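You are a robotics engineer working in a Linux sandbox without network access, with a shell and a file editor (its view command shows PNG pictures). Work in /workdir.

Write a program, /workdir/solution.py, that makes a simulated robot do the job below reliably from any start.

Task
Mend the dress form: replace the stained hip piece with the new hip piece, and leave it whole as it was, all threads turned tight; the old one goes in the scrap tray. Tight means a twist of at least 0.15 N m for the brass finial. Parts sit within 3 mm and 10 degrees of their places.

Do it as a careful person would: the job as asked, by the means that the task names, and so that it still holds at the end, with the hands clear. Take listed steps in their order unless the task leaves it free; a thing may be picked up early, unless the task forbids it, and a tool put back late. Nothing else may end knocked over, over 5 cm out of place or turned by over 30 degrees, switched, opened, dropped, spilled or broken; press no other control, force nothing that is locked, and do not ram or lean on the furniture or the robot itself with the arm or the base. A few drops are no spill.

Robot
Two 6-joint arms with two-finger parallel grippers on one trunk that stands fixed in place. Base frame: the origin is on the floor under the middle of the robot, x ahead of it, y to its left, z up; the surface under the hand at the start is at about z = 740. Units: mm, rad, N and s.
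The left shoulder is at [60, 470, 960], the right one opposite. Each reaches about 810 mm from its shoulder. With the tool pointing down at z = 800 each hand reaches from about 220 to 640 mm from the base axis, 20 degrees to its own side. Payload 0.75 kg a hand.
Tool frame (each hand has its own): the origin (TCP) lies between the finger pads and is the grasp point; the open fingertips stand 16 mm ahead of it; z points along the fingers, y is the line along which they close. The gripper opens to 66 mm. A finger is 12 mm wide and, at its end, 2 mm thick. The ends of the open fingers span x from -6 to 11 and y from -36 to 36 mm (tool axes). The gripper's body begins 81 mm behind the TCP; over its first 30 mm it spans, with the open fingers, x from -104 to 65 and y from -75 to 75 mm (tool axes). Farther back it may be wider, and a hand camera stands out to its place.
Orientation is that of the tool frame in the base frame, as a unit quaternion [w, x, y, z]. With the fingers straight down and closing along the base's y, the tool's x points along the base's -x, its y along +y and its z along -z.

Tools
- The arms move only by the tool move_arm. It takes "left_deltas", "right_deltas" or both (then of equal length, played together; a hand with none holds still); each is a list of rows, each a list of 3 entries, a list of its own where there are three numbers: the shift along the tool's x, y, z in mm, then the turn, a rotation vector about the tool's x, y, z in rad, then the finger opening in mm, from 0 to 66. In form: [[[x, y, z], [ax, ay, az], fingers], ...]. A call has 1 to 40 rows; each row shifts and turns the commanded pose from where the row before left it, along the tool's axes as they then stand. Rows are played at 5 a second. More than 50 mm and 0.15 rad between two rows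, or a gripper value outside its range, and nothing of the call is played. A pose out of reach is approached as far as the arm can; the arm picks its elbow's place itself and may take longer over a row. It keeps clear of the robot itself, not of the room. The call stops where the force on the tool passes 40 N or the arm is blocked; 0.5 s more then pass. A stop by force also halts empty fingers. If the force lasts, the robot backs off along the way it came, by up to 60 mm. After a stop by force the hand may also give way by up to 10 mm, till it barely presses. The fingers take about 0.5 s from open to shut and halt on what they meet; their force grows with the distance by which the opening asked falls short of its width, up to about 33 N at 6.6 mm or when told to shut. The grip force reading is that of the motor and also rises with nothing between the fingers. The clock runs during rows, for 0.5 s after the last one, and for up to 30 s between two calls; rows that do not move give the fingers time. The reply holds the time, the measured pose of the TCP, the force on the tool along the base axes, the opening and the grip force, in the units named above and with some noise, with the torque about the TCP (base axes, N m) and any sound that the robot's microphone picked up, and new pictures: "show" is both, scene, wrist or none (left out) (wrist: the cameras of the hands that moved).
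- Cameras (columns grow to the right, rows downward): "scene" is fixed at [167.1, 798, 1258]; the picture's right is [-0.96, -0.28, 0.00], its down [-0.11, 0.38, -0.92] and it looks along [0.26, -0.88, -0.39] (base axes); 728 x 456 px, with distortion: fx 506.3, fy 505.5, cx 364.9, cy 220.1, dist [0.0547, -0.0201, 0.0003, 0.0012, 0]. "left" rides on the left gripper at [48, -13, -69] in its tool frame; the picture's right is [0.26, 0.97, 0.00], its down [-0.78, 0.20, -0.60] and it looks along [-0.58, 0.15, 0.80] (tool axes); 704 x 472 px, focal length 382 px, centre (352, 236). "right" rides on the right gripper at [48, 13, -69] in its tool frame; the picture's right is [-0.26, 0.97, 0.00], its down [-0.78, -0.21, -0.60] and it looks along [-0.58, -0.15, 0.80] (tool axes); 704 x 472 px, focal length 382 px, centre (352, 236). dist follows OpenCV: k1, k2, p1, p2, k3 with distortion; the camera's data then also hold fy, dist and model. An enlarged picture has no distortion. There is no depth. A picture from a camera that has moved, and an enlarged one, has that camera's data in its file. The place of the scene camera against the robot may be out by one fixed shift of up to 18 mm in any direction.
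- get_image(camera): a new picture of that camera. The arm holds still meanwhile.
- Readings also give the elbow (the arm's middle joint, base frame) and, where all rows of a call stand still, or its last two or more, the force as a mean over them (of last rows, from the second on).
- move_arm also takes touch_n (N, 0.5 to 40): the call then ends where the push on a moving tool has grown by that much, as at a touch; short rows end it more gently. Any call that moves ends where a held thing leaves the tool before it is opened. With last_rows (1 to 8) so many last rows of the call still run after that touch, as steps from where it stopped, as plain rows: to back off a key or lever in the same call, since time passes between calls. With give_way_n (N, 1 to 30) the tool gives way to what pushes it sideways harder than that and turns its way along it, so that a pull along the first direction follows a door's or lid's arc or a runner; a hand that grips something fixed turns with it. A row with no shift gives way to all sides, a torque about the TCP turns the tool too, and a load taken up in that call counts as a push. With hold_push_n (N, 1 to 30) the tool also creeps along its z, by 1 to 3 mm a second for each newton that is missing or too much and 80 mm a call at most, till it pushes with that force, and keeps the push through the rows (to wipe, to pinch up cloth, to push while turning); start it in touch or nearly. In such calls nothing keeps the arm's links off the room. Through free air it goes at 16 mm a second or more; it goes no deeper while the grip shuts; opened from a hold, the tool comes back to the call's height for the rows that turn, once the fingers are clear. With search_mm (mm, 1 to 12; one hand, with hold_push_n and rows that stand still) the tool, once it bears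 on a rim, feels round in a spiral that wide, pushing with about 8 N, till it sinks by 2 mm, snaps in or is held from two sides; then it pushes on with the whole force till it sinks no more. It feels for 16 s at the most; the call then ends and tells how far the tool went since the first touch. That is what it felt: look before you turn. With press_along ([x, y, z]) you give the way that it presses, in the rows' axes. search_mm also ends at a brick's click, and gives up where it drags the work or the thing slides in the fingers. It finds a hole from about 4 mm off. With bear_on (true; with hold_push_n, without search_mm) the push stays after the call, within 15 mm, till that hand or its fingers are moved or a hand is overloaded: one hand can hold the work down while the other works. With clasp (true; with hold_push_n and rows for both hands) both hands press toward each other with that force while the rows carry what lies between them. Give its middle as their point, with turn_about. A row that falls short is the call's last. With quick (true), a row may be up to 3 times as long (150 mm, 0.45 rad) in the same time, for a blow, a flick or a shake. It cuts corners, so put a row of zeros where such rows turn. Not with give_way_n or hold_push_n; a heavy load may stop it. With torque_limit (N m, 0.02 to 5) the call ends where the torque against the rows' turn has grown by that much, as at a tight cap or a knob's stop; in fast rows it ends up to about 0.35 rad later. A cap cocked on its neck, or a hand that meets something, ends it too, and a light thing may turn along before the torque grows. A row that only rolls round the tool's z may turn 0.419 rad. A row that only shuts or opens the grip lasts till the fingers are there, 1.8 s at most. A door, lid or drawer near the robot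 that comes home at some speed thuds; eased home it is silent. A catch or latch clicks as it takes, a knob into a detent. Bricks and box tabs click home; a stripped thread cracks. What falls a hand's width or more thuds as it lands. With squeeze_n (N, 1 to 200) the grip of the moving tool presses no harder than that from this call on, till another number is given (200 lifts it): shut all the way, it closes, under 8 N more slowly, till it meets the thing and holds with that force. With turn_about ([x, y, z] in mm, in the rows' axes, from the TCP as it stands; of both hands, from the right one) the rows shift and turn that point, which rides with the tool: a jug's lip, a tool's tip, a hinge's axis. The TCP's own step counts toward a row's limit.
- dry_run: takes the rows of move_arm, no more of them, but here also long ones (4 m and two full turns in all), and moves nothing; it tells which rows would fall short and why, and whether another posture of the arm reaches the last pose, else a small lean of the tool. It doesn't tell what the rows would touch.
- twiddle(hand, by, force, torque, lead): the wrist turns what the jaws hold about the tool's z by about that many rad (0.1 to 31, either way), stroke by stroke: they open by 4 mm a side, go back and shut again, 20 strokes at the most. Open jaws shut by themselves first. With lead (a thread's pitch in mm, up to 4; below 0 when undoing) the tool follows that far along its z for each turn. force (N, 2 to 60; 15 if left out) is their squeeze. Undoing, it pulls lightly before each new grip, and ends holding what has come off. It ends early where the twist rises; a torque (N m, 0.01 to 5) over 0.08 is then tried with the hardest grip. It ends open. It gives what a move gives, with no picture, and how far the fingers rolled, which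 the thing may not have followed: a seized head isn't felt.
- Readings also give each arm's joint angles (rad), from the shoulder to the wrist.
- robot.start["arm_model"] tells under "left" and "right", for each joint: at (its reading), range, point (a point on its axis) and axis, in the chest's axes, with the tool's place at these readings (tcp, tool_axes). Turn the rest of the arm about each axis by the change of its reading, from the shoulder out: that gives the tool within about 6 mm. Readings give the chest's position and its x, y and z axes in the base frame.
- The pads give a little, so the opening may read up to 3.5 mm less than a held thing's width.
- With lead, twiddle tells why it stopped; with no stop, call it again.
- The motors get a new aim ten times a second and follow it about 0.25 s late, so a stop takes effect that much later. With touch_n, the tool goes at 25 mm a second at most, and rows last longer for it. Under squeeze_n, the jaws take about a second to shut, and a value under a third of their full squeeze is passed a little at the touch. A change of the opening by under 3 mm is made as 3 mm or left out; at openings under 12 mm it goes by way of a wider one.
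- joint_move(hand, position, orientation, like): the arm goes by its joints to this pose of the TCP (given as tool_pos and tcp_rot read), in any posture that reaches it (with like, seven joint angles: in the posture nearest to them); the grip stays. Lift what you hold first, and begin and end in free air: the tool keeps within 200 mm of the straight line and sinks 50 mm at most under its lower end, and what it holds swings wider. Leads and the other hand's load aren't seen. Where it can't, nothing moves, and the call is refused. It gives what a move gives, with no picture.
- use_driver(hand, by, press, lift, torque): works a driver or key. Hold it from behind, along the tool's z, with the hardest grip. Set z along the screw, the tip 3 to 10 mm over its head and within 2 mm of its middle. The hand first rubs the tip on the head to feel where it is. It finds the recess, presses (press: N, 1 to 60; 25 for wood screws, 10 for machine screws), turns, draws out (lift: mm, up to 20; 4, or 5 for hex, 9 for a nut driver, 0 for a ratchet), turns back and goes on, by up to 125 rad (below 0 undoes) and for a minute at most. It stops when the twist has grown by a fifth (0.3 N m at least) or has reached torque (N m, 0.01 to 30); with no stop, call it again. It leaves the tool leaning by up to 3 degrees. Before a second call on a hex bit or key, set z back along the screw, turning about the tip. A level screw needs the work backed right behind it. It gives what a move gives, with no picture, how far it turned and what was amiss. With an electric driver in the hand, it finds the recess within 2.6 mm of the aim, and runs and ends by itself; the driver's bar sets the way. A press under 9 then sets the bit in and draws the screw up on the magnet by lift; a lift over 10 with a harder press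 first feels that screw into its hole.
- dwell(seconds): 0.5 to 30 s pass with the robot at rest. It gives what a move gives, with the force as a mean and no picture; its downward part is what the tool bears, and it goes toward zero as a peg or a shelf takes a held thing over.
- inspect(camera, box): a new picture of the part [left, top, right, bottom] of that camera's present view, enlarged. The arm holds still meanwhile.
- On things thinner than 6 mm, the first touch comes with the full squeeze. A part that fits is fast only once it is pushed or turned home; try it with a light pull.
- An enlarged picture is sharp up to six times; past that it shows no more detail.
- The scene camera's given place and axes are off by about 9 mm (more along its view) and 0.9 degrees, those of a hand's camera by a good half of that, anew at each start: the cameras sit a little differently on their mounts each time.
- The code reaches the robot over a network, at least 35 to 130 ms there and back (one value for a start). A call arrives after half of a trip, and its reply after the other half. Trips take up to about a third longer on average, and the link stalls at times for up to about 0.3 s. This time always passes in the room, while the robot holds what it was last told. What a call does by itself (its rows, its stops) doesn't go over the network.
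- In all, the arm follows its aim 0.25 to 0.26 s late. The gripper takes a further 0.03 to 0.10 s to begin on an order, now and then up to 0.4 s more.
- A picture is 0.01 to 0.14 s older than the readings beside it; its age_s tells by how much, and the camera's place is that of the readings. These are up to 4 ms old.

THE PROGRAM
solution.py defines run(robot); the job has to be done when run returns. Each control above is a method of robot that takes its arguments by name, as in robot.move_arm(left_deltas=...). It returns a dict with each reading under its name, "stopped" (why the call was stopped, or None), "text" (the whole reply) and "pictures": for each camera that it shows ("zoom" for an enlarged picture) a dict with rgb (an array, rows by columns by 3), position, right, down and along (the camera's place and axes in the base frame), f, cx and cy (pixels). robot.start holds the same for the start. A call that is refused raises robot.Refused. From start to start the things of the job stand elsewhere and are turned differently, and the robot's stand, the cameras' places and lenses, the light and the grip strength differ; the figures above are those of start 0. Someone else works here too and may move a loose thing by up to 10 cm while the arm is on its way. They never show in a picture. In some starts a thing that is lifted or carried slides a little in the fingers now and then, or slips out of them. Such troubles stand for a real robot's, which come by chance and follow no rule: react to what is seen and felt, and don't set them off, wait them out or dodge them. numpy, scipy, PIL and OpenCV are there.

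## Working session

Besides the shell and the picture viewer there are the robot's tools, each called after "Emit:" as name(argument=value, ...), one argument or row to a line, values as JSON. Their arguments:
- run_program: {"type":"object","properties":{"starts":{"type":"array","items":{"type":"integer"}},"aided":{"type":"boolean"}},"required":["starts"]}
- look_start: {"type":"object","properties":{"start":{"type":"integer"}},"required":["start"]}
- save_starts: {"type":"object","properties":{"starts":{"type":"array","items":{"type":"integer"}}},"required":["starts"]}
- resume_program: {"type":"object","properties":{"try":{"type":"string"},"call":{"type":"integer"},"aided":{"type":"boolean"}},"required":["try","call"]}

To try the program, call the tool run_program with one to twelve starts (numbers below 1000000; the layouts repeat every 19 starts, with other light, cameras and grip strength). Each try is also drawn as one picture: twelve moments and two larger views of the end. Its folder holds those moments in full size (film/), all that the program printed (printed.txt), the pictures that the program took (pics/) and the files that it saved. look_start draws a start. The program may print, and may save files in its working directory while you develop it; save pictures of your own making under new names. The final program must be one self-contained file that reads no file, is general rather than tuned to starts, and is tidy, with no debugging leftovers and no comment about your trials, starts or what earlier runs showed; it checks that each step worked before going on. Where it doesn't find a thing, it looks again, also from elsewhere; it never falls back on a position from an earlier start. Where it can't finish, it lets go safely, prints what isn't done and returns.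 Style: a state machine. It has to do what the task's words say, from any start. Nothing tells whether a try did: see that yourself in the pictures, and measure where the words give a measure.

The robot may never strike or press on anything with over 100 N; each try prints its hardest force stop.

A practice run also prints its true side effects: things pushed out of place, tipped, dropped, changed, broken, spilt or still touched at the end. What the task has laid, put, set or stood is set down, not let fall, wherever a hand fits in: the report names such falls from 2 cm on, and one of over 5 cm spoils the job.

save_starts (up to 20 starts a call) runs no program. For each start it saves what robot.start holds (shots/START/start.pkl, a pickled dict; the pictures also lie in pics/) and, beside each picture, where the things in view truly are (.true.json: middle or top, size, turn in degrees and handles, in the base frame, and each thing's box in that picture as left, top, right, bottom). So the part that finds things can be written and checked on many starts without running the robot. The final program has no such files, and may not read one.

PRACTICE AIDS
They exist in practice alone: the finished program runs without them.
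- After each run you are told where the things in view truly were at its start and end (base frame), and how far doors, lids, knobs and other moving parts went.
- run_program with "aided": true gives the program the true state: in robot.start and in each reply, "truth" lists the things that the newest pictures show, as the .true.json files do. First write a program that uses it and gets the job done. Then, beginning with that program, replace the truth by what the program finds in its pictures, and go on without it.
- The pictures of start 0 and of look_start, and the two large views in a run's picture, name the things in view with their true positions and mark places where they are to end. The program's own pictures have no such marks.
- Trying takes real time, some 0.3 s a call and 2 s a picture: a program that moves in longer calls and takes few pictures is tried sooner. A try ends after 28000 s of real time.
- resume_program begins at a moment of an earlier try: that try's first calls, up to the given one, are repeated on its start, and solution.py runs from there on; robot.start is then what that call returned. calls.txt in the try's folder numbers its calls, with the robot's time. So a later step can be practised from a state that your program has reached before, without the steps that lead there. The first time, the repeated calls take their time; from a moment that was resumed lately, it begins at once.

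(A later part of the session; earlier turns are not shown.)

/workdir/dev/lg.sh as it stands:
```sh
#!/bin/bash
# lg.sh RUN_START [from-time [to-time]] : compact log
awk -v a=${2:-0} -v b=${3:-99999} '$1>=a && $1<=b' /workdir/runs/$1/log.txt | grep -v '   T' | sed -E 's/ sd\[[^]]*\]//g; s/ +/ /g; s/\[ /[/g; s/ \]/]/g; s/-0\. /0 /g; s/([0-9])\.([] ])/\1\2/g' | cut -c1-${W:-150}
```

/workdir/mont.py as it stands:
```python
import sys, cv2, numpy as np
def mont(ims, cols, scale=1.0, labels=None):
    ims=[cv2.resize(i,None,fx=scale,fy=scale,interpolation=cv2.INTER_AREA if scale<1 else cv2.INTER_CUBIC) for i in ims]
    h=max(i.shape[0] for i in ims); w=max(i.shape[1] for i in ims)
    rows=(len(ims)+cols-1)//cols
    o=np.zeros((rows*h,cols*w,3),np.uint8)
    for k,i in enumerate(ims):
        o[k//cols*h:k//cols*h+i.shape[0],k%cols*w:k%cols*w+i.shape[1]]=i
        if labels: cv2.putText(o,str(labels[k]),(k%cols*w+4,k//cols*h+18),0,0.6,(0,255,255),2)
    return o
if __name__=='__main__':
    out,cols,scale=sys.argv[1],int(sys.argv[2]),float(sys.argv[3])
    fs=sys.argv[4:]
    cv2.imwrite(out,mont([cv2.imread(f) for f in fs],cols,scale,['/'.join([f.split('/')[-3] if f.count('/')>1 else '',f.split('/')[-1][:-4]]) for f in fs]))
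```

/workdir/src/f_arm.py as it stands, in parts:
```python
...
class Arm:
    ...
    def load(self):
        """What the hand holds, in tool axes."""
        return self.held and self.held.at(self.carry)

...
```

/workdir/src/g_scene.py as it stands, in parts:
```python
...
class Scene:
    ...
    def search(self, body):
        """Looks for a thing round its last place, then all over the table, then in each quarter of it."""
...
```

```bash
cd /workdir; for s in 17 18 9 3 6; do echo "== $s"; grep '  X' runs/032_start$s/log.txt | sed -E 's/ +/ /g; s/\.0,/,/g; s/\.0\]/]/g; s/; the commanded pose is now the measured one//; s/M \[[^]]*\]//' | cut -c1-260; done
```

```text
== 17
1272.6 X first 0.09588709817075647 dip 72 [([454, -54, 851], -100.0), ([454, -54, 965], 93.0)]
1286.8 X lim 0.08 turned -36.8 twist 0.06->-0.04  open 24.0 [([454, -54, 851], -100.0), ([454, -54, 965], 55.0)] None [] False
1304.9 X lim 0.12 turned -36.8 twist 0.01->0.00  open 24.0 [([454, -54, 851], -100.0), ([454, -54, 965], 18.0)] None [] False
1321.8 X lim 0.16 turned -36.5 twist 0.05->-0.05  open 24.2 [([454, -54, 851], -100.0), ([454, -54, 965], -19.0)] None [] False
1344.0 X lim 0.2 turned -36.7 twist 0.02->-0.02  open 24.0 [([454, -54, 851], -100.0), ([454, -54, 965], -55.0)] None [] False
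1361.8 X lim 0.25 turned -36.3 twist 0.02->-0.10  open 23.8 [([454, -54, 851], -100.0), ([454, -54, 965], -93.0)] None [] False
1379.7 X lim 0.3 turned -36.8 twist 0.06->-0.02  open 23.8 [([454, -54, 851], -100.0), ([454, -54, 965], -131.0)] None [] False
1397.3 X lim 0.36 turned -36.8 twist 0.04->0.01  open 24.0 [([454, -54, 851], -100.0), ([454, -54, 965], -168.0)] None [] False
1432.7 X slip [0.1, -0.04, 0.09, 0.07, -0.01, 0.12, -0.01, 0.09, 0, 0.05, 0.02, -0.01, 0.11, -0.04, 0.07, 0.06, -0.04, 0.04, 0.07, -0.01, 0.04, 0.02, -0.01, 0.04, 0.06, 0.12, -0] [([454, -54, 851], -100.0), ([454, -54, 964], 58.0)]
== 18
1412.1 X first 0.1093541648945132 dip 72 [([500, -101, 851], -55.0), ([500, -101, 964], -65.0)]
1430.9 X lim 0.08 turned -36.7 twist 0.07->-0.09  open 24.1 [([500, -101, 851], -55.0), ([500, -101, 964], -101.0)] None [] False
1453.1 X lim 0.12 turned -36.8 twist 0.03->0.01  open 23.8 [([500, -101, 851], -56.0), ([500, -101, 964], -133.0)] None [] False
1470.3 X lim 0.16 turned -36.8 twist -0.01->0.03  open 24.0 [([500, -102, 851], -56.0), ([500, -102, 964], -170.0)] None [] False
1486.3 X lim 0.2 turned -36.4 twist -0.00->-0.10  open 23.8 [([500, -102, 851], -56.0), ([500, -102, 964], 152.0)] None [] False
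1504.4 X lim 0.25 turned -36.5 twist 0.06->-0.11  open 24.0 [([500, -103, 851], -57.0), ([500, -103, 964], 115.0)] None [] False
1520.5 X lim 0.3 turned -14.6 twist -0.01->-0.01  open 24.0 [([500, -103, 851], -57.0), ([500, -103, 964], 103.0)] e grew by the amount asked [] False
1537.9 X lim 0.36 turned -36.4 twist -0.00->-0.22  open 24.1 [([500, -104, 851], -59.0), ([500, -104, 964], 100.0)] None [] False
1565.4 X slip [0.19, 0.17, 0.25, 0.34, 0.28, 0.22, 0.19, 0.24, 0.15, 0.27, 0.21, 0.28, 0.21, 0.19, 0.15, 0.3, 0.38, 0.27, 0.16, 0.14, 0.15, 0.36, 0.28] [([500, -104, 851], -59.0), ([500, -104, 964], 98.0)]
== 9
1395.0 X first 0.09258466704489338 dip 80 [([468, 104, 851], -40.0), ([468, 104, 964], 50.0)]
1403.0 X lim 0.08 turned -1.1 twist -0.06->0.16  open 24.1 [([468, 104, 851], -40.0), ([468, 104, 964], 48.0)] e grew by the amount asked [] False
1413.4 X lim 0.12 turned -1.3 twist 0.03->0.16  open 24.1 [([467, 104, 851], -41.0), ([466, 105, 964], 47.0)] e grew by the amount asked [] False
1423.3 X lim 0.16 turned -7.1 twist 0.03->0.03  open 23.7 [([467, 104, 851], -41.0), ([467, 104, 964], 44.0)] e grew by the amount asked [] False
1433.4 X lim 0.2 turned -1.5 twist -0.05->0.08  open 23.7 [([467, 104, 851], -41.0), ([467, 104, 964], 43.0)] e grew by the amount asked [] False
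1449.5 X lim 0.25 turned -19.5 twist 0.05->-0.05  open 23.7 [([466, 104, 851], -42.0), ([466, 104, 964], 35.0)] e grew by the amount asked [] False
1471.4 X lim 0.3 turned -36.3 twist -0.01->-0.34  open 23.7 [([463, 103, 851], -47.0), ([463, 103, 964], 28.0)] None [] False
1492.9 X lim 0.36 turned -36.1 twist 0.02->-0.30  open 23.7 [([462, 103, 851], -49.0), ([462, 103, 964], 26.0)] None [] False
1536.0 X slip [0.15, 0.2, 0.34, 0.31, 0.2, 0.13, 0.16, 0.42, 0.31, 0.27, 0.21, 0.25, 0.2, 0.29, 0.26, 0.27, 0.28, 0.22, 0.14, 0.23, 0.34, 0.32, 0.21, 0.2, 0.12, 0.31, 0.32, 0.23, 0.16, 0.21, 0.21, 0.25, 0.3, 0.24, 0.26] [([462, 103, 851], -50.0), ([462, 103, 9
== 3
1248.2 X first 0.1291901980919224 dip 80 [([430, -67, 851], -44.0), ([430, -67, 964], 66.0)]
1257.3 X lim 0.08 turned -0.8 twist 0.02->0.12  open 23.8 [([430, -67, 851], -44.0), ([430, -67, 964], 65.0)] e grew by the amount asked [] False
1264.4 X lim 0.12 turned -2.2 twist -0.02->0.13  open 23.8 [([430, -67, 851], -44.0), ([430, -67, 964], 63.0)] e grew by the amount asked [] False
1275.8 X lim 0.16 turned -6.9 twist 0.01->0.16  open 23.8 [([430, -67, 851], -45.0), ([430, -67, 964], 58.0)] e grew by the amount asked [] False
1283.8 X lim 0.2 turned -2.7 twist 0.10->0.05  open 23.8 [([430, -67, 851], -45.0), ([430, -67, 964], 58.0)] e grew by the amount asked [] False
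1306.7 X lim 0.25 turned -36.4 twist 0.03->-0.28  open 24.1 [([429, -70, 851], -50.0), ([429, -70, 964], 49.0)] None [] False
1317.2 X lim 0.3 turned -4.7 twist -0.02->-0.04  open 23.8 [([429, -70, 851], -50.0), ([429, -70, 964], 49.0)] e grew by the amount asked [] False
1337.3 X lim 0.36 turned -36.3 twist 0.05->-0.28  open 23.8 [([429, -72, 851], -53.0), ([429, -72, 964], 44.0)] None [] False
1377.9 X first 0.11863803365053163 dip 80 [([429, -72, 851], -53.0), ([429, -72, 964], 44.0)]
1381.6 X lim 0.08 turned -0.6 twist -0.01->0.16  open 23.8 [([429, -72, 851], -53.0), ([429, -72, 964], 44.0)] e grew by the amount asked [] False
1388.4 X lim 0.12 turned -0.8 twist -0.03->0.21  open 24.1 [([429, -72, 851], -53.0), ([429, -72, 964], 44.0)] e grew by the amount asked [] False
1396.3 X lim 0.16 turned -4.9 twist -0.01->0.03  open 23.8 [([429, -72, 851], -53.0), ([429, -72, 964], 44.0)] e grew by the amount asked [] False
1405.6 X lim 0.2 turned -2.2 twist -0.01->0.03  open 23.8 [([429, -73, 851], -55.0), ([429, -73, 964], 42.0)] e grew by the amount asked [] False
1417.5 X lim 0.25 turned -9.8 twist 0.02->0.11  open 23.8 [([429, -73, 851], -55.0), ([429, -73, 964], 42.0)] e grew by the amount asked [] False
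1423.4 X lim 0.3 turned -1.6 twist -0.02->0.03  open 24.1 [([429, -73, 851], -55.0), ([429, -73, 964], 42.0)] e grew by the amount asked [] False
1445.1 X lim 0.36 turned -35.6 twist 0.01->-0.37  open 23.8 [([427, -72, 851], -65.0), ([427, -72, 964], 30.0)] None [] False
1482.3 X slip [0.36, 0.4, 0.39, 0.31, 0.17, 0.2, 0.3, 0.43, 0.32, 0.27, 0.27, 0.31, 0.27, 0.38, 0.32, 0.29, 0.35, 0.27, 0.11, 0.21, 0.21, 0.38, 0.34, 0.27, 0.22, 0.2, 0.35, 0.44, 0.36, 0.29, 0.29, 0.24, 0.26, 0.3, 0.23] [([424, -70, 851], -82.0), ([424, -70, 9
== 6
1253.4 X first 0.10176506186536638 dip 90 [([293, 73, 851], -96.0), ([293, 73, 964], 48.0)]
1261.7 X lim 0.08 turned -2.3 twist -0.04->-0.00  open 23.8 [([293, 73, 851], -96.0), ([293, 73, 964], 46.0)] e grew by the amount asked [] False
1272.7 X lim 0.12 turned -6.5 twist -0.01->0.14  open 23.8 [([293, 73, 851], -96.0), ([293, 73, 964], 39.0)] e grew by the amount asked [] False
1280.5 X lim 0.16 turned -1.5 twist -0.02->0.19  open 23.8 [([293, 73, 851], -96.0), ([293, 73, 964], 37.0)] e grew by the amount asked [] False
1292.0 X lim 0.2 turned -10.7 twist 0.01->0.04  open 23.8 [([294, 74, 851], -99.0), ([294, 74, 964], 35.0)] e grew by the amount asked [] False
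1301.3 X lim 0.25 turned -7.5 twist 0.02->0.08  open 23.8 [([294, 74, 851], -102.0), ([294, 74, 964], 27.0)] e grew by the amount asked [] False
1319.9 X lim 0.3 turned -36.2 twist 0.01->-0.13  open 23.8 [([296, 75, 851], -105.0), ([296, 75, 964], 23.0)] None [] False
1337.6 X lim 0.36 turned -36.2 twist -0.01->-0.19  open 23.8 [([295, 75, 851], -109.0), ([295, 75, 964], 18.0)] None [] False
1379.8 X slip [0.32, 0.24, 0.16, 0.11, 0.25, 0.33, 0.28, 0.24, 0.13, 0.26, 0.34, 0.36, 0.19, 0.27, 0.18, 0.22, 0.18, 0.25, 0.28, 0.26, 0.3, 0.22, 0.18, 0.16, 0.33, 0.37, 0.27, 0.2, 0.12, 0.18, 0.34, 0.34, 0.27, 0.15, 0.24, 0.21, 0.26, 0.29, 0.28, 0.27, 0.29] [
1491.3 X first 0.1999995119780074 dip 90 [([298, 79, 851], -129.0), ([298, 79, 964], -4.0)]
1495.2 X lim 0.08 turned -0.2 twist 0.04->0.20  open 24.1 [([298, 79, 851], -129.0), ([298, 79, 964], -4.0)] e grew by the amount asked [] False
1504.5 X lim 0.12 turned -1.0 twist 0.01->0.26  open 23.8 [([298, 79, 851], -129.0), ([298, 79, 964], -4.0)] e grew by the amount asked [] False
1514.4 X lim 0.16 turned -6.9 twist 0.01->0.03  open 23.8 [([301, 79, 851], -134.0), ([302, 79, 964], -9.0)] e grew by the amount asked [] False
1521.0 X lim 0.2 turned -1.2 twist 0.00->0.16  open 23.8 [([301, 79, 851], -134.0), ([301, 79, 964], -9.0)] e grew by the amount asked [] False
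1541.3 X lim 0.25 turned -36.8 twist -0.02->-0.23  open 23.1 [([303, 79, 851], -135.0), ([304, 78, 964], -11.0)] None [] False
1559.2 X lim 0.3 turned -36.3 twist -0.03->-0.24  open 24.1 [([303, 81, 851], -137.0), ([303, 80, 964], -14.0)] None [] False
1578.8 X lim 0.36 turned -36.2 twist -0.03->-0.27  open 24.1 [([303, 82, 851], -138.0), ([303, 81, 964], -16.0)] None [] False
1622.4 X slip [0.27, 0.17, 0.22, 0.21, 0.29, 0.33, 0.29, 0.26, 0.21, 0.15, 0.12, 0.31, 0.3, 0.3, 0.21, 0.15, 0.24, 0.39, 0.36, 0.25, 0.16, 0.22, 0.23, 0.21, 0.33, 0.22, 0.21, 0.26, 0.14, 0.2, 0.29, 0.33, 0.28, 0.19, 0.09, 0.16, 0.31, 0.31, 0.23, 0.21, 0.2] [([
```

```bash
cd /workdir; grep -n '==\|!!' runs/032_start2/log.txt | awk '{$1=$1};1' | cut -d: -f2- | tr '\n' ';' | cut -c1-2500; echo; grep height runs/032_start2/log.txt | sed -E 's/ +/ /g; s/\.0,/,/g; s/\.0\]/]/g' | cut -c1-140
```

```text
 0.0 == explore call 0; 148.4 == decide call 28; 148.4 == unscrew call 28; 443.2 !! Trouble('the right arm stopped: stopped in row 7 (right hand): the held thing left the tool; the commanded pose is now the measured one'); 443.2 == recover call 171; 494.8 == decide call 190; 494.8 == take call 190 neck ring; 513.7 == put call 200 neck ring; 539.3 == decide call 212; 539.3 == take call 212 bust piece; 565.7 == put call 222 bust piece; 586.0 == decide call 232; 586.0 == take call 232 stained hip piece; 619.1 == put call 244 stained hip piece; 651.4 == decide call 258; 651.4 == take call 258 new hip piece; 677.3 == put call 272 new hip piece; 742.2 == decide call 303; 742.2 == take call 303 bust piece; 767.0 == put call 316 bust piece; 822.7 == decide call 342; 822.7 == take call 342 neck ring; 848.2 == put call 352 neck ring; 902.0 == decide call 377; 902.0 == take call 377 finial; 930.9 == put call 388 finial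;1000.5 == decide call 430;1000.5 == tighten call 430;1242.7 !! Lost('the finial is not where it was');1242.7 == recover call 574;1595.4 !! Hopeless('the finial is nowhere to be seen');

 179.8 height 208.00 stand [367. -2.4 739.5] yaw-24 tilt0.2 [([367, 1, 851], -23.0), ([367, 1, 964], -23.0)]
 188.1 height 208.00 stand [367.2 -2.4 739.2] yaw-24 tilt0.2 [([367, 1, 851], -23.0), ([367, 1, 964], -23.0)]
 202.5 height 208.44 stand [367.1 -2.2 739.2] yaw-24 tilt0.2 [([367, 1, 851], -23.0), ([367, 1, 964], 123.0)]
 216.9 height 208.89 stand [367.4 -2.4 739.3] yaw-24 tilt0.2 [([367, 1, 851], -23.0), ([367, 1, 965], -77.0)]
 231.2 height 209.33 stand [367.4 -2.4 739.3] yaw-24 tilt0.2 [([367, 1, 851], -23.0), ([367, 1, 965], 83.0)]
 245.7 height 209.78 stand [367.4 -2.5 739.3] yaw-24 tilt0.2 [([367, 1, 851], -23.0), ([367, 1, 966], -118.0)]
 260.0 height 210.22 stand [367.3 -2.3 739.5] yaw-24 tilt0.2 [([367, 1, 851], -23.0), ([367, 1, 966], 42.0)]
 278.0 height 210.67 stand [367.5 -2.4 739.6] yaw-24 tilt0.2 [([367, 1, 851], -23.0), ([367, 1, 966], -158.0)]
 293.7 height 211.11 stand [367.5 -2.3 739.3] yaw-24 tilt0.2 [([367, 1, 851], -23.0), ([367, 1, 967], 2.0)]
 311.6 height 211.56 stand [367.5 -2.7 739.3] yaw-24 tilt0.2 [([367, 1, 851], -23.0), ([367, 1, 967], 161.0)]
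 328.3 height 212.00 stand [367.5 -2.5 739.3] yaw-24 tilt0.2 [([367, 1, 851], -23.0), ([367, 1, 968], -39.0)]
 344.2 height 212.44 stand [367.7 -2.8 739.1] yaw-24 tilt0.2 [([367, 1, 851], -23.0), ([367, 1, 968], 122.0)]
 362.2 height 212.89 stand [367.5 -3. 739.2] yaw-24 tilt0.2 [([367, 1, 851], -23.0), ([367, 1, 969], -78.0)]
 376.6 height 213.33 stand [367.6 -2.9 739.3] yaw-24 tilt0.2 [([367, 1, 851], -23.0), ([367, 1, 969], 82.0)]
 390.9 height 213.78 stand [367.8 -3.1 739.2] yaw-24 tilt0.2 [([367, 1, 851], -23.0), ([367, 1, 970], -118.0)]
 405.1 height 214.00 stand [368.1 -3.3 739.5] yaw-24 tilt0.2 [([367, 1, 851], -23.0), ([368, 0, 970], 41.0)]
 423.4 height 214.00 stand [367.9 -3. 739.6] yaw-24 tilt0.2 [([367, 1, 851], -23.0), ([367, 1, 970], -159.0)]
1020.7 height 213.98 stand [367.5 -4.2 739.9] yaw-25 tilt0.2 [([368, 0, 851], -24.0), ([367, 0, 970], -7.0)]
1027.6 height 213.98 stand [367.7 -4. 739.3] yaw-25 tilt0.2 [([368, 0, 851], -24.0), ([367, 0, 970], -7.0)]
1047.2 height 213.54 stand [368.1 -3.7 739.5] yaw-26 tilt0.2 [([368, 0, 851], -24.0), ([368, 0, 969], -166.0)]
1063.0 height 213.09 stand [367.9 -3.7 739.6] yaw-26 tilt0.2 [([368, 0, 851], -24.0), ([368, 0, 969], 34.0)]
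1076.8 height 213.09 stand [367.9 -3.9 739.7] yaw-26 tilt0.2 [([368, 0, 851], -24.0), ([368, 0, 969], 23.0)]
1096.6 height 213.09 stand [367.8 -4.1 739.6] yaw-26 tilt0.2 [([368, 0, 851], -24.0), ([368, 0, 969], -13.0)]
1116.8 height 213.09 stand [367.8 -3.9 739.2] yaw-26 tilt0.2 [([368, 0, 851], -24.0), ([368, 0, 969], -48.0)]
1136.3 height 213.09 stand [367.6 -3.7 739.2] yaw-26 tilt0.2 [([368, 0, 851], -24.0), ([368, 0, 969], -85.0)]
1160.0 height 213.09 stand [367.7 -3.3 738.8] yaw-25 tilt0.2 [([368, 0, 851], -24.0), ([368, 0, 969], -122.0)]
1177.2 height 213.09 stand [367.8 -3.6 739.2] yaw-25 tilt0.2 [([368, 0, 851], -24.0), ([368, 0, 969], -157.0)]
1196.0 height 213.09 stand [367.9 -3.5 739.3] yaw-25 tilt0.2 [([368, 0, 851], -24.0), ([368, 0, 968], 167.0)]
```

```bash
cd /workdir; dev/lg.sh 032_start2 423 500; echo ...; dev/lg.sh 032_start2 1196 1290 | grep -v swing | head -50
```

```text
 423.4 fit#48 2 stand s0.57 n502 d[-0.8 0.6 0 0 0 -0.1]
 423.4 fit#49 2 finial s0.67 n262 d[0.7 -0.4 0.1 0 -0.1 -0]
 423.4 height 214.00 stand [367.9 -3 739.6] yaw-24 tilt0.2 [([367.0, 1.0, 851.0], -23.0), ([367.0, 1.0, 970.0], -159.0)]
 427.6 settle right [-0.5 -1.4 2.5 -0.1 0.3 -0.1] -> [0.7 0.6 2.1 0.4 0.1 -0] miss 1.4 n3
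 428.5 jaws right 0 {'squeeze_n': 200} 23.8
 434.2 swing 137 twist 0.02 open 23.8 off [1.9 -0.3 -0.1] F [-1.7, -2.5, 0.8] H [355.9 40.4 775.4] [-2.2, 2.7, 15.9]
 435.8 glide right [368 -4 986] left [-0.3 0.5 -0.1 0.2 0.1 0.1] F [-2.4, -1.6, -1.7]
 437.4 glide right [370 -5 992] left [0.9 -0.2 3.3 0.4 0 0.1] F [-1.5, -1.7, -1.9]
 440.8 swing 57 twist -0.02 open 23.8 off [0.6 1.6 3.1] F [-1.3, -2.6, -1.5] H [355.9 40.4 775.4] [-2.8, 2.7, 15.5]
 443.2 STOP stopped in row 7 (right hand): the held thing left the tool; the commanded pose is now the measured one
 443.2 !! Trouble('the right arm stopped: stopped in row 7 (right hand): the held thing left the tool; the commanded pose is now the measured one')
 443.2 == recover call 171 
 445.0 jaws right 45 {} 45.2
 460.3 go left [0 -0.51 1.87 0 1.5 0.3] err [-0.3 -1.9 -1.1]
 464.6 go right [1.5 0.8 0.95 -1.02 1.76 0.51] err [0.7 -0.1 1.8]
 464.6 fit#50 1 finial s0.14 n182 d[-1.1 -2.1 -1.6 0.5 -0.8 -0] | stand s0.68 n174 d[-1.9 0.9 0.1 0 0 -3.9]
 466.3 go right [1.5 0.8 0.96 -1.02 1.75 0.53] err [0.1 -1.6 -2.1]
 466.3 fit#51 1 finial s0.20 n136 d[0.1 -2.4 -1.8 -0.3 2.3 -0] | stand s0.66 n164 d[-2.5 1 0.1 0 0 -3.9]
 469.5 go right [1.31 0.65 0.97 -0.2 1.61 0.65] err [-0.2 -1.2 1]
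 472.9 go right [0.62 0.62 1.07 0.42 1.64 -0.8] err [1.6 0.7 0.8]
 477.4 go right [0.66 0.77 0.76 0.28 1.51 -2.61] err [-2.7 0.6 0.9]
 482.9 go right [1.18 0.21 1.68 -0.22 1.12 -0.16] err [-0.9 1.1 -2.4]
 482.9 fit#52 4 finial s0.81 n72 d[0.3 -0.5 -0.9 -0.5 -0.9 3.4]
 482.9 fit#53 4 finial s0.22 n220 d[0.8 -0.3 -1 -1.7 -3.2 -5.8]
 482.9 fit#54 4 finial s0.36 n133 d[0.6 1.6 2.8 -3.2 -2.5 12.7]
 487.1 go right [1.41 0.33 1.74 -0.34 1.37 1] err [-0.9 0.9 -1]
 494.8 go right [0.46 0.67 1.17 0.43 1.55 2.74] err [0.5 -0.2 -0]
 494.8 fit#55 2 finial s0.59 n212 d[-0.9 -0.1 1 0.1 0.8 2.8]
 494.8 == decide call 190 
 494.8 == take call 190 neck ring
 494.8 way right dip72 az6 cost21 [367.9 -3 937.6] yaw-24 tilt0.2 1s
...
1196.0 fit#136 2 stand s0.51 n549 d[-0.5 0.6 0 0 0 0.6]
1196.0 fit#137 2 finial s0.69 n256 d[0.6 -0.5 0.2 0.4 0 -0]
1196.0 height 213.09 stand [367.9 -3.5 739.3] yaw-25 tilt0.2 [([368.0, 0.0, 851.0], -24.0), ([368.0, 0.0, 968.0], 167.0)]
1199.8 settle right [-0.4 -2.1 3 -0.3 0 0.2] -> [0.1 -0.8 1.5 0.3 -0.2 -0.4] miss 1.1 n3
1200.8 jaws right 0 {'squeeze_n': 200} 24.1
1227.9 jaws right 38.0 {} 38.3
1228.8 X slip [0.08, 0.01, 0.06, 0.1, 0.1, 0.03, 0.03, 0.07, 0.07, 0.07, 0.05, 0.05, 0.04, -0.01, 0.07, 0.03, 0.02, 0.12, 0.04, -0.02, 0.05, -0.01, -0
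1233.8 glide right [363 -12 1005] left [0.2 -1.5 0 -0.1 -0.2 -0] F [0.1, -0.2, -1.2]
1236.2 glide left [359 34 796] left [-1.1 2.6 -5.9 1.1 0.6 0.1] F [0.7, -0.5, -9.5]
1239.0 glide left [346 92 834] left [-0.3 1.6 -0.9 1.1 0.2 -0] F [1.7, -1.4, -11.8]
1242.7 go left [-0.6 0.15 2.02 1.63 -0.73 0.12] err [-1 -2.8 -17.6]
1242.7 fit#138 1 finial s0.10 n187 d[0.6 -0.6 0 -0.4 -3.7 -0] | stand s0.04 n160 d[-1.8 0 0.6 0 0 -0.1]
1242.7 !! Lost('the finial is not where it was')
1242.7 == recover call 574 
1253.6 go left [0 -0.51 1.87 0 1.5 0.3] err [1.5 -2.3 -3.7]
1257.4 go right [1.47 0.64 1.09 -0.9 1.5 1.68] err [0.4 -0.7 -0.2]
1257.4 fit#139 1 finial s0.14 n183 d[0.1 3.1 -2.2 -1.2 1 0] | stand s0.12 n162 d[1.8 -1.6 1.8 0 0 0.4]
1259.0 go right [1.47 0.64 1.1 -0.9 1.49 1.69] err [0.4 -1.2 -3.4]
1259.0 fit#140 1 finial s0.13 n181 d[0.8 3.2 1.4 -1.4 -0.3 0] | stand s0.15 n159 d[1.4 -1.2 0.9 0 0 0.5]
1262.5 go right [1.35 0.58 1.12 -0.36 1.2 2.39] err [0.3 -0.5 -0.4]
1267.3 go right [1.26 0.32 1.52 -0.24 1.25 0.15] err [-0.1 -1.1 -0.4]
1270.0 go right [0.77 0.28 1.56 0.19 1.19 -1.09] err [-1.3 0 0.1]
1273.9 go right [0.66 0.77 0.76 0.28 1.51 -2.62] err [-0.8 -0.5 1.2]
1273.9 fit#141 4 finial s0.35 n135 d[0.2 0.7 -5.3 5.5 2.9 2.4]
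1273.9 fit#142 4 finial s0.29 n311 d[1.4 2.8 -3 5.1 -4.7 -4.8]
1273.9 fit#143 4 finial s0.25 n367 d[-2.2 -2.1 2.2 -2.9 2.4 -3.1]
1273.9 fit#144 4 finial s0.34 n509 d[-1.4 -2.2 1.4 -9.2 0 -1]
1273.9 fit#145 4 finial s0.21 n388 d[1.3 -1.3 -1.7 -4.2 -0.1 -3]
1273.9 fit#146 4 finial s0.21 n541 d[-0.9 -1.8 4.4 -2.5 -0.1 -1.5]
1282.4 go right [0.53 0.86 0.77 0.25 1.78 -2.54] err [2 -0.2 0.8]
```

```bash
cd /workdir; ls runs/032_start2/film | tr '\n' ' '; grep -A1 'recover call 574' runs/032_start2/log.txt | cut -c1-400; python3 mont.py v/a.jpg 2 0.8 runs/032_start2/f/138.jpg runs/032_start2/f/139.jpg
```

```text
00_0s.png 01_42s.png 02_119s.png 03_180s.png 04_260s.png 05_369s.png 06_576s.png 07_793s.png 08_1034s.png 09_1217s.png 10_1429s.png 11_1606s.png 1242.7 == recover call 574 
1242.7    T dress form sta [339.0, 50.0, 851.0] -34.0 0; new hip piece [339.0, 50.0, 819.0] 149.0 0; bust piece [338.0, 48.0, 894.0] -30.0 0; oak neck ring [338.0, 51.0, 943.0] 34.0 0; brass finial [339.0, 50.0, 968.0] 5.0 0; stained hip pi [431.0, -217.0, 775.0] 105.0 0; spare part boa [395.0, 268.0, 746.0] -121.0 0; scrap tray [431.0, -206.0, 757.0] -90.0 0
```

View /workdir/v/a.jpg

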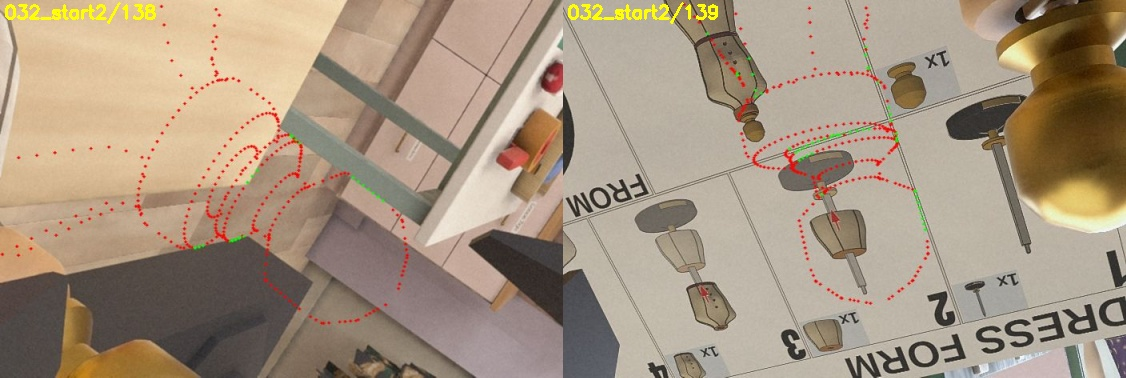

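```bash
cd /workdir; cat > dev/sv2.py <<'EOF'
import sys,pickle,numpy as np
np.set_printoptions(precision=2,suppress=True,linewidth=200)
f=open(f'/workdir/runs/{sys.argv[1]}/servo.pkl','rb');a,b=map(float,sys.argv[2:4])
while True:
    try: r=pickle.load(f)
    except EOFError: break
    if a<=r['t']<=b: print(f"{r['t']:.1f}",r['hand'][0],'n',r['n'],'q',r['q'],'q-cmd',((r['q']-r['command'])*1000).round(0),'F',r['F'])
EOF
python3 dev/sv2.py 032_start2 1230 1256; python3 mont.py v/a.jpg 2 0.9 runs/032_start2/film/09* runs/032_start2/film/10*
```

```text
1232.0 r n 13 q [ 0.98  0.5   1.16  0.04  1.14 -0.06] q-cmd [ 0. 22. 14.  4. -8. -0.] F [1.3, 2.0, 1.1]
1233.8 r n 6 q [ 0.98  0.46  1.12  0.04  1.21 -0.06] q-cmd [ 1. 24.  4.  3.  5.  0.] F [0.1, -0.2, -1.2]
1234.6 l n 1 q [-0.8   0.69  1.99  0.81 -0.7  -0.39] q-cmd [ -1.   1.   1.  -3. -16.  -2.] F [-0.4, 0.7, -2.9]
1236.2 l n 5 q [-0.8   0.66  2.    0.81 -0.7  -0.4 ] q-cmd [ -1.  11.   5.  -8. -10.   9.] F [0.7, -0.5, -9.5]
1239.0 l n 11 q [-0.7   0.49  2.23  0.88 -0.79 -0.38] q-cmd [ -0.  23.   6. -14. -20.  15.] F [1.7, -1.4, -11.8]
1242.7 l n 15 q [-0.59  0.12  2.03  1.59 -0.75  0.16] q-cmd [ 14. -16.  20. -44. -23.  44.] F [0.0, 0.0, -1.5]
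1245.5 r n 10 q [ 0.98  0.39  1.03  0.05  1.38 -0.06] q-cmd [ 1. 14. 15.  3. -0. -0.] F [-0.8, -0.7, -0.9]
1252.2 l n 30 q [ 0.06 -0.52  1.88 -0.05  1.49  0.35] q-cmd [ 59. -10.  22. -47.  -8.  53.] F [-1.0, 1.5, 0.0]
1253.6 l n 4 q [ 0.03 -0.52  1.87 -0.02  1.5   0.32] q-cmd [ 25.  -4.   8. -21.   5.  18.] F [-0.3, -0.1, 0.7]
```

View /workdir/v/a.jpg

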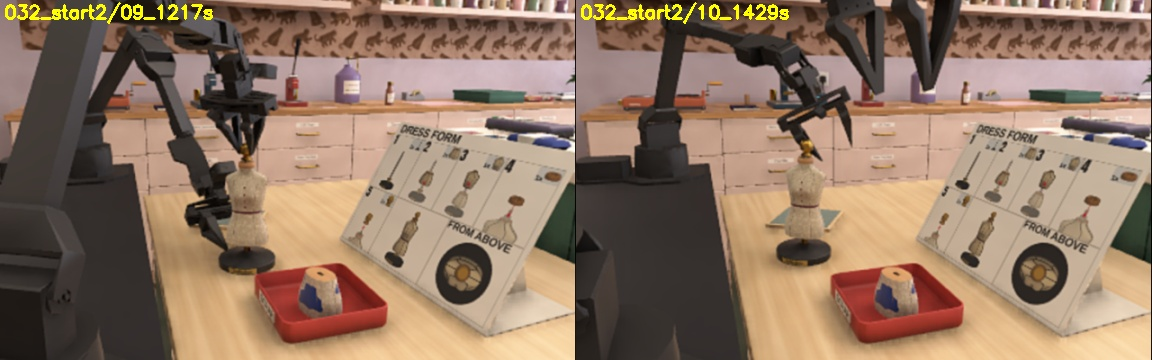

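```bash
cd /workdir; cat > dev/moves.py <<'EOF'
"jumps of true things between logged states"
import sys,re,numpy as np
for run in sys.argv[1:]:
    last=None;state='';out=[]
    for l in open(f'/workdir/runs/{run}/log.txt'):
        t=float(l.split()[0])
        if '==' in l: state=l.split()[2]+' '+' '.join(l.split()[5:])
        m=re.search(r'dress form sta \[([-\d.]+), ([-\d.]+), [-\d.]+\] ([-\d.]+)',l) or re.search(r'\[\(\[([-\d.]+), ([-\d.]+), [-\d.]+\], ([-\d.]+)\)',l)
        if m:
            p=np.array(m.groups(),float)
            if last is not None and (np.hypot(*(p-last[0])[:2])>2.5 or abs(p[2]-last[0][2])>3): out.append(f"{last[1]:.0f}-{t:.0f} {last[2]}: {(p-last[0]).astype(int)}")
            last=p,t,state
    print(run,'; '.join(out))
EOF
python3 dev/moves.py $(ls runs | grep '^032\|^031'); for s in 17 18 9 3 6; do grep -B0 -A4 'X slip' runs/032_start$s/log.txt | grep 'glide\|go' | tail -3| sed -E 's/ +/ /g'; done
```

```text
031_start0 
031_start1 358-380 unscrew : [ 0 -6 -5]
031_start16 
031_start17 
031_start18 
031_start4 195-212 unscrew : [2 2 4]; 316-334 unscrew : [2 2 3]; 334-353 unscrew : [2 4 6]
031_start5 
031_start9 
032_start12 1017-1021 recover : [-4  5  0]; 1021-1025 recover : [-2  2  0]; 1025-1051 put finial: [ 64 -57  -3]
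032_start17 
032_start18 
032_start2 1229-1243 tighten : [-29  50 -10]
032_start3 1287-1307 tighten : [-1 -3 -5]; 1426-1445 tighten : [ -2   1 -10]; 1449-1482 tighten : [ -3   2 -17]; 1482-1496 tighten : [-2  2  1]; 1503-1520 take finial: [-5 -2  7]
032_start4 181-198 unscrew : [2 2 3]; 251-269 unscrew : [1 3 4]; 269-286 unscrew : [1 3 5]; 321-339 unscrew : [2 5 6]
032_start6 1324-1338 tighten : [-1  0 -4]; 1342-1380 tighten : [  3   4 -20]; 1508-1514 tighten : [ 3  0 -5]; 1583-1622 tighten : [-1  1 -7]
032_start9 423-443 unscrew : [0 3 4]; 1453-1471 tighten : [-3 -1 -5]
1440.2 glide left [424. -37. 784.] left [-0. 1.6 -1.4 0.4 0.1 0.2] F [0.4, -0.5, -1.6]
1443.0 glide left [376. -7. 825.] left [-1.5 1.2 -1.3 0.3 0.2 0.2] F [1.0, -1.4, -1.0]
1447.2 go left [-1.11 0.32 1.67 1. 0.53 -1.22] err [ 1.8 0.3 -0.5]
1572.1 glide left [493. -56. 800.] left [ 0.9 0.6 6.3 0. -0.3 0.2] F [2.1, -2.9, -10.0]
1575.1 glide left [474. 1. 828.] left [ -5.5 4.8 -25.7 2.5 1. -0. ] F [1.8, -0.6, -0.5]
1578.6 go left [-0.72 0.52 1.43 -1.26 0.46 2.77] err [ -3. -2. -19.4]
1544.2 glide right [436. 84. 797.] left [ 1.2 0.7 6.2 0.8 0.2 -0.4] F [0.7, 5.0, -10.1]
1547.2 glide right [385. 49. 825.] left [ -4.5 -8.4 -26.6 -2.4 1.9 -0.2] F [0.0, 0.3, -0.8]
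1550.8 go right [ 1.13 0.44 1.45 -0.82 0.58 1.07] err [ 0.9 0.2 -20.9]
1490.1 glide left [402. -41. 793.] left [-2.5 1.8 -3.2 0.5 0.7 0.1] F [-0.6, 0.5, -10.5]
1492.8 glide left [361. 2. 829.] left [ -6.6 7.7 -24.7 3.3 2.7 -0.2] F [-0.6, -0.8, -1.7]
1496.5 go left [-1.25 0.37 1.92 -0.93 -0.71 -0.65] err [ -0.6 2. -19.1]
1630.5 glide right [302. 45. 798.] left [-0.9 -2.3 -2.6 -0.4 0.3 -0.1] F [0.4, 0.7, -8.7]
1633.3 glide right [287. -12. 834.] left [ -4. -8.1 -19.1 -2.9 1.2 0.1] F [-0.2, 0.9, -0.5]
1636.9 go right [ 1.18 0.16 2.23 -0.12 -0.52 1.37] err [ -0.4 0.4 -13.7]
```

```bash
cd /workdir; grep -c STOP runs/032_start2/log.txt; grep STOP runs/032_start2/log.txt | cut -c1-120; W=140 dev/lg.sh 032_start4 150 345 | grep -v 'fit#\|jaws' | sed -E 's/tilt0\.[0-9] //; s/\.0,/,/g; s/\.0\]/]/g'
```

```text
2
 443.2 STOP stopped in row 7 (right hand): the held thing left the tool; the commanded pose is now the measured one
1072.9 STOP stopped in row 14 (right hand): the torque grew by the amount asked; the commanded pose is now the measured 
 161.3 go right [0.9 0.52 2.16 -0.6 -0.61 0.29] err [0.8 -0.2 0.3]
 164.2 glide right [371 -2 784] left [-1.9 1.5 0.6 0 -0.2 0.3] F [-0.5, -0.9, 0.7]
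 165.3 settle right [-1.9 1.5 0.6 0 -0.2 0.3] -> [0.9 -0.3 -0.5 -0.3 -0.1 -0.7] miss 1.1 n1
 167.1 glide right [371 -2 774] left [-0.7 -1.9 -3.3 -0.6 0.5 -0.5] F [0.4, -1, 3.3]
 173.8 go left [-0.89 0.52 1.02 -0.05 1.47 -0.03] err [-0.9 0.2 -0.3]
 173.8 height 208.00 stand [386.8 37.5 741.4] yaw-91 [([379, 38, 851], -90.0), ([379, 38, 964], -90.0)]
 175.1 settle left [-2.8 -1.7 0 0.1 -0.2 -0.1] -> [-0.2 -0.8 -0.1 0.4 -0.9 0] miss 0.9 n1
 177.3 glide left [385 39 976] left [1.2 1.3 -0.7 0.1 0 -0.1] F [0.4, -0.4, 0.2]
 181.4 height 208.00 stand [386.5 37.7 742.4] yaw-90 [([379, 38, 851], -90.0), ([379, 38, 964], -90.0)]
 181.4 settle left [-0.3 0 0.1 -0.3 0.2 -0.1] -> [-0.3 0 0.1 -0.3 0.2 -0.1] miss 0.3 n0
 189.4 swing 47 twist 0.03 open 23.9 off [-3.7 -0.9 0.1] F [3.3, -2.9, 0.9] H [372.8 -2 776.2] [-1, -2, 14.7]
 197.9 height 208.56 stand [387.6 39.6 742.6] yaw-88 [([381, 40, 851], -87.0), ([381, 40, 964], 101.0)]
 199.3 settle left [1.2 1.2 -1 0 0 -0.3] -> [-0.4 0.4 -1 -0.2 0.5 -0.2] miss 0.8 n1
 207.1 swing 47 twist -0.03 open 23.7 off [-3.3 -0.3 0.2] F [1.9, -1.6, -1.1] H [372.7 -2.7 775.7] [-1.9, -3.1, 14.1]
 215.6 height 209.11 stand [388.3 40.6 742.6] yaw-86 [([381, 41, 851], -85.0), ([381, 41, 965], -58.0)]
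 217.0 settle left [1 0.5 -0.7 -0.1 -0.1 -0] -> [-0.6 -0.2 -0.5 -0.2 0.4 0.3] miss 0.7 n1
 224.7 swing 47 twist -0.03 open 24.1 off [-3.7 -0.7 0.3] F [2.6, -0.8, 0.7] H [372.8 -3.1 775.2] [-0.5, -2.6, 14.2]
 233.2 height 209.67 stand [389 41.9 742.8] yaw-84 [([382, 43, 851], -84.0), ([382, 43, 965], 142.0)]
 234.7 settle left [1.2 0.2 -1.1 0 -0.1 -0.1] -> [0 -0.5 -0.9 -0.1 0.3 0.2] miss 0.7 n1
 242.4 swing 47 twist -0.03 open 24.1 off [-3.2 -1.1 0.6] F [3.5, -6, 6.1] H [373.3 -3.5 774.9] [-0.3, -1.9, 14.1]
 250.9 height 210.22 stand [389.6 43.1 742.7] yaw-82 [([383, 44, 851], -82.0), ([383, 44, 966], -18.0)]
 252.3 settle left [0.9 0.2 -1.5 0.1 -0.2 0] -> [0.1 0.4 -1.5 0.1 0.1 -0] miss 0.9 n1
 260.1 swing 47 twist -0.05 open 23.9 off [-4.5 -2.5 0.1] F [0.3, 1.3, 0.2] H [373.2 -3.9 774.3] [-1.3, -3, 13.6]
 268.7 height 210.78 stand [391.1 46.3 742.4] yaw-78 [([384, 47, 851], -78.0), ([384, 47, 967], -178.0)]
 270.2 settle left [0.8 2.1 -1.9 0.3 -0.1 -0] -> [0.7 0.1 0.9 -0.4 -0.1 0.2] miss 0.9 n1
 277.9 swing 47 twist -0.01 open 24.1 off [-4.4 -2.7 0.1] F [-0.5, 2.4, 0.3] H [368.2 -10.9 757.9] [-0.1, -1, 3.5]
 286.4 height 211.33 stand [392.5 49.1 742.6] yaw-74 [([385, 50, 851], -73.0), ([385, 50, 967], 23.0)]
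 286.4 !! Trouble('the stand has crept from under the fingers')
 286.4 == recover call 86 
 291.2 == decide call 88 
 291.2 == unscrew call 88 
 296.4 go left [0 -0.51 1.87 0 1.5 0.3] err [1.1 -1.7 -1.7]
 302.0 go right [1.3 0.57 2.03 -2.26 0.61 2.63] err [-1.8 1.1 0.8]
 305.1 glide right [360 23 784] left [-0.5 2.4 1 0.1 -0.1 0.3] F [0.1, -0.1, -0.4]
 306.2 settle right [-0.5 2.4 1 0.1 -0.1 0.3] -> [0.3 0.1 -0.3 -0.2 0.2 -0.5] miss 0.5 n1
 308.0 glide right [360 23 774] left [-1.9 -0.3 -2.5 -0.2 0.3 0.1] F [-0.2, -1.4, 4]
 313.9 go left [-0.87 0.73 0.63 -0.05 1.83 -0.03] err [-0.5 0.6 0.1]
 313.9 height 211.33 stand [393.2 49.3 741.6] yaw-74 [([385, 50, 851], -73.0), ([385, 50, 967], 23.0)]
 315.2 settle left [-2.4 -0.6 0.7 0.1 0 -0.1] -> [0.4 0.7 0.7 0.5 -0.7 0] miss 1.1 n1
 317.2 glide left [392 49 979] left [-1.1 -0.4 2.4 0 0.1 0.1] F [3.6, -4.1, 0.7]
 321.4 height 211.33 stand [392.8 49.4 742.7] yaw-74 [([385, 50, 851], -73.0), ([385, 50, 967], 23.0)]
 321.4 settle left [-0.4 -0.8 0.6 -0.1 0.1 -0.1] -> [-0.4 -0.8 0.6 -0.1 0.1 -0.1] miss 1.0 n0
 329.7 swing 49 twist 0.03 open 23.9 off [-4.9 -5.4 0] F [2.3, 0.8, 4] H [357.4 23.9 774.6] [-2.3, -1.8, 14.6]
 338.6 height 211.92 stand [394.4 54 742.4] yaw-68 [([387, 55, 851], -67.0), ([387, 55, 968], -126.0)]
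 340.0 settle left [2.1 4.2 -0.5 0 0 -0.1] -> [0.1 0.4 -0.1 -1.1 0.7 0.3] miss 0.5 n1
```

```bash
cd /workdir; cat > dev/sv3.py <<'EOF'
import sys,pickle,numpy as np
np.set_printoptions(precision=0,suppress=True,linewidth=200,formatter={'float':lambda x:f'{x:4.0f}'})
f=open(f'/workdir/runs/{sys.argv[1]}/servo.pkl','rb');a,b=map(float,sys.argv[2:4]);hand=sys.argv[4]
while True:
    try: r=pickle.load(f)
    except EOFError: break
    if a<=r['t']<=b and r['hand'][0]==hand:
        w=r['tag'][1][-1] if r['tag'] else r['q0']
        print(f"{r['t']:.1f} j{r['jaws']:2.0f} n{r['n']:2d}",'want-q0',(w-r['q0'])[:5]*1000,'q-want',(r['q']-w)*1000,'q-cmd',((r['q']-r['command'])*1000),'F',r['F'])
EOF
python3 dev/sv3.py 032_start4 176 243 l; echo; python3 dev/sv3.py 032_start2 186 220 r
```

```text
177.3 j38 n 8 want-q0 [  -8   21   64   18  -89] q-want [  -3    1   -3   -0    2   -4] q-cmd [  -3   20    8    0    3   -4] F [0.4, -0.4, 0.2]
181.4 j38 n17 want-q0 [  67  217 -381 -174  377] q-want [  -2    2   -7    5    6   -4] q-cmd [  -2   23    4    6    6   -4] F [-0.3, 1.3, -0.9]
182.6 j 0 n 1 want-q0 [   0    0    0    0    0] q-want [  -1    0   -0   -0   -6    0] q-cmd [  -2   23    4    6    0   -4] F [1.7, -1.7, -0.2]
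189.4 j 0 n31 want-q0 [-123   -6   10  334    4] q-want [   5   -4    8    4  -14    0] q-cmd [   5   11   15    5  -14    0] F [3.3, -2.9, 0.9]
190.2 j 0 n 1 want-q0 [   0    0    0    0    0] q-want [   0   -0    1   -0   -2    1] q-cmd [   0   21   12   -1   -2    1] F [1.1, -1.8, 2.2]
191.1 j38 n 1 want-q0 [   0    0    0    0    0] q-want [  -0    0   -0   -0   -0   -0] q-cmd [  -0   21   11   -1   -2    1] F [1.3, -1.7, 1.3]
197.9 j38 n31 want-q0 [ 120    7  -14 -342   15] q-want [   1   -5    5   -0   -1   -5] q-cmd [   1   16   17    1   -2   -5] F [-1.0, 1.9, -0.3]
199.3 j38 n 3 want-q0 [   0    0    0    8    0] q-want [   0   -0   -0    0   -2   -1] q-cmd [   0   20   11    2   -2   -1] F [-0.7, 0.4, 0.2]
200.3 j 0 n 1 want-q0 [   0    0    0    0    0] q-want [   0    0   -1    1   -3    0] q-cmd [   0   21   10    2   -5   -0] F [1.2, -1.5, 0.0]
207.1 j 0 n31 want-q0 [-121    0   -2  325   12] q-want [   5   -2    3    2  -12    2] q-cmd [   5   13   11    2  -12    2] F [1.9, -1.6, -1.1]
207.8 j 0 n 1 want-q0 [   0    0    0    0    0] q-want [   0   -3    6   -1   -5   -0] q-cmd [   0   18   18   -2   -5   -0] F [3.4, -3.9, 3.3]
208.8 j38 n 1 want-q0 [   0    0    0    0    0] q-want [   0   -0    1   -1   -2    0] q-cmd [   1   17   18   -3   -7   -0] F [3.2, -4.6, 2.2]
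215.6 j38 n31 want-q0 [ 118    5   -6 -333   11] q-want [   0    0   -2   -0    5   -1] q-cmd [   0   21    9    1    4   -1] F [-1.0, 1.8, -0.5]
217.0 j38 n 3 want-q0 [   0    0    0    6    0] q-want [  -0   -1    2    4   -4   -1] q-cmd [  -0   20   13    5   -4   -1] F [-0.5, 0.4, -0.7]
217.9 j 0 n 1 want-q0 [   0    0    0    0    0] q-want [   0    1   -2    0   -3    0] q-cmd [   0   20   11    5   -8   -1] F [1.4, -1.3, 0.3]
224.7 j 0 n31 want-q0 [-123   -3    5  325    7] q-want [   6   -4    8    1  -15   -4] q-cmd [   6   11   16    1  -15   -4] F [2.6, -0.8, 0.7]
225.4 j 0 n 1 want-q0 [   0    0    0    0    0] q-want [  -0   -1    1   -0   -1   -0] q-cmd [  -0   20   13   -1   -2   -0] F [3.9, -2.9, 4.9]
226.4 j38 n 1 want-q0 [   0    0    0    0    0] q-want [   1   -0    1   -2   -2    0] q-cmd [   0   20   14   -3   -3   -0] F [1.7, -3.0, -0.1]
233.2 j38 n31 want-q0 [ 118    7  -12 -333   15] q-want [   1   -5    6   -2    0   -2] q-cmd [   1   15   17   -1    0   -2] F [-3.4, 2.6, -1.4]
234.7 j38 n 3 want-q0 [   0    0    0    6   -3] q-want [  -0   -0   -0    2    2    4] q-cmd [  -0   21   11    3    1    4] F [-0.1, 1.1, -1.3]
235.6 j 0 n 1 want-q0 [   0    0    0    0    0] q-want [   0   -0   -1    1   -4   -0] q-cmd [   0   20   10    4   -3    4] F [0.4, 0.2, 0.0]
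242.4 j 0 n31 want-q0 [-124    6  -12  330   15] q-want [   6   -1    3    1   -8    2] q-cmd [   6   14   10    1   -8    2] F [3.5, -6.0, 6.1]

188.1 j38 n14 want-q0 [ 110  276 -479 -318  488] q-want [  -1    3   -7   -0    6   -0] q-cmd [  -1   24    5    1    6   -0] F [-0.9, -2.2, -0.4]
189.4 j 0 n 1 want-q0 [   0    0    0    0    0] q-want [   0   -0   -0    1   -2    0] q-cmd [  -1   24    4    2    4   -0] F [0.3, 1.9, -0.2]
195.0 j 0 n25 want-q0 [-226    1   -3  629    5] q-want [   4    8  -14   -2    8    6] q-cmd [   4   23   -6   -1    8    6] F [2.7, 2.0, 5.6]
195.8 j 0 n 1 want-q0 [   0    0    0    0    0] q-want [   0   -0    0    0    0    0] q-cmd [   0   21   12   -2    0    0] F [1.6, 0.9, 2.1]
196.8 j38 n 1 want-q0 [   0    0    0    0    0] q-want [  -0   -1    1   -0   -7    0] q-cmd [   0   20   13   -2   -6    0] F [2.5, 1.8, 0.4]
202.5 j38 n25 want-q0 [ 222  -10   19 -628   -9] q-want [   1   -0   -1    0    2   -1] q-cmd [   1   21   11    2    2   -1] F [-2.2, -2.4, -0.4]
203.8 j 0 n 1 want-q0 [   0    0    0    0    0] q-want [  -0   -0   -1    1   -2   -0] q-cmd [   1   21   10    3    1   -1] F [-1.0, -2.6, 0.1]
209.4 j 0 n25 want-q0 [-228    8  -14  628   13] q-want [   1   13  -24    2   17    4] q-cmd [   1   28  -16    3   17    4] F [-2.0, -2.7, 3.2]
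210.2 j 0 n 1 want-q0 [   0    0    0    0    0] q-want [   0    1   -2   -0    3   -1] q-cmd [   0   22   10   -2    4   -1] F [-4.6, -5.0, -5.2]
211.2 j38 n 1 want-q0 [   0    0    0    0    0] q-want [  -0    1  -11   -0    3   -0] q-cmd [  -0   23   -1   -2    7   -1] F [-3.2, -3.4, -1.7]
216.9 j38 n25 want-q0 [ 226  -21   48 -631  -34] q-want [  -1    1   -1    3    5   -4] q-cmd [  -1   22   10    5    5   -4] F [-2.2, -3.3, -1.7]
218.1 j 0 n 1 want-q0 [   0    0    0    0    0] q-want [   0    1   -2    0   -3   -1] q-cmd [  -1   22    8    6    2   -4] F [0.1, 0.1, -0.1]
```

```bash
cd /workdir; for r in 031_start0 031_start1 031_start5 031_start16 031_start17 031_start18 031_start9 032_start17 032_start18 032_start9 032_start3 032_start6 032_start12 032_start2; do echo -n "$r: "; awk '$1<460' runs/$r/log.txt | grep swing | head -12 | sed -E 's/.*off \[([^]]*)\] F \[([^]]*)\].*/\1 \2/; s/,//g' | awk '{for(i=1;i<=6;i++)s[i]+=$i;n++} END{printf "off %.1f %.1f %.1f F %.1f %.1f %.1f n%d ",s[1]/n,s[2]/n,s[3]/n,s[4]/n,s[5]/n,s[6]/n,n}';  grep height runs/$r/log.txt | head -4 | awk '{printf "%s ",$3}'; echo; done
```

```text
031_start0: off -0.3 1.4 0.1 F 2.0 -1.7 1.5 n12 208.00 208.00 208.44 208.89 
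031_start1: off 0.5 -0.0 0.2 F -1.1 -1.4 0.4 n11 208.00 208.00 208.58 209.17 
031_start5: off 1.1 0.4 0.1 F -1.7 2.7 0.6 n12 208.00 208.00 208.39 208.78 
031_start16: off -0.5 0.9 0.4 F 2.5 -2.8 4.5 n12 208.00 208.00 208.33 208.67 
031_start17: off -0.8 0.5 0.2 F -1.2 -0.6 2.7 n12 208.00 208.00 208.39 208.78 
031_start18: off -0.8 1.2 0.0 F -1.5 -1.3 2.4 n12 208.00 208.00 208.33 208.67 
031_start9: off 0.1 0.2 0.4 F -0.8 1.0 1.9 n12 208.00 208.00 208.44 208.89 
032_start17: off -0.8 0.1 0.2 F -1.2 -0.8 2.6 n12 208.00 208.00 208.39 208.78 
032_start18: off -1.0 0.7 0.1 F -1.9 -1.3 1.1 n12 208.00 208.00 208.33 208.67 
032_start9: off -0.1 0.0 0.2 F -0.1 0.9 1.3 n12 208.00 208.00 208.44 208.89 
032_start3: off -0.3 0.4 0.2 F -0.6 -0.3 2.2 n12 208.00 208.00 208.44 208.89 
032_start6: off -1.1 -0.4 0.3 F 0.5 0.5 0.1 n12 208.00 208.00 208.58 209.17 
032_start12: off -0.1 -0.2 0.1 F 0.8 -0.8 1.2 n12 208.00 208.00 208.56 209.11 
032_start2: off 0.8 -1.1 0.2 F -0.7 -0.6 3.6 n12 208.00 208.00 208.44 208.89 
```

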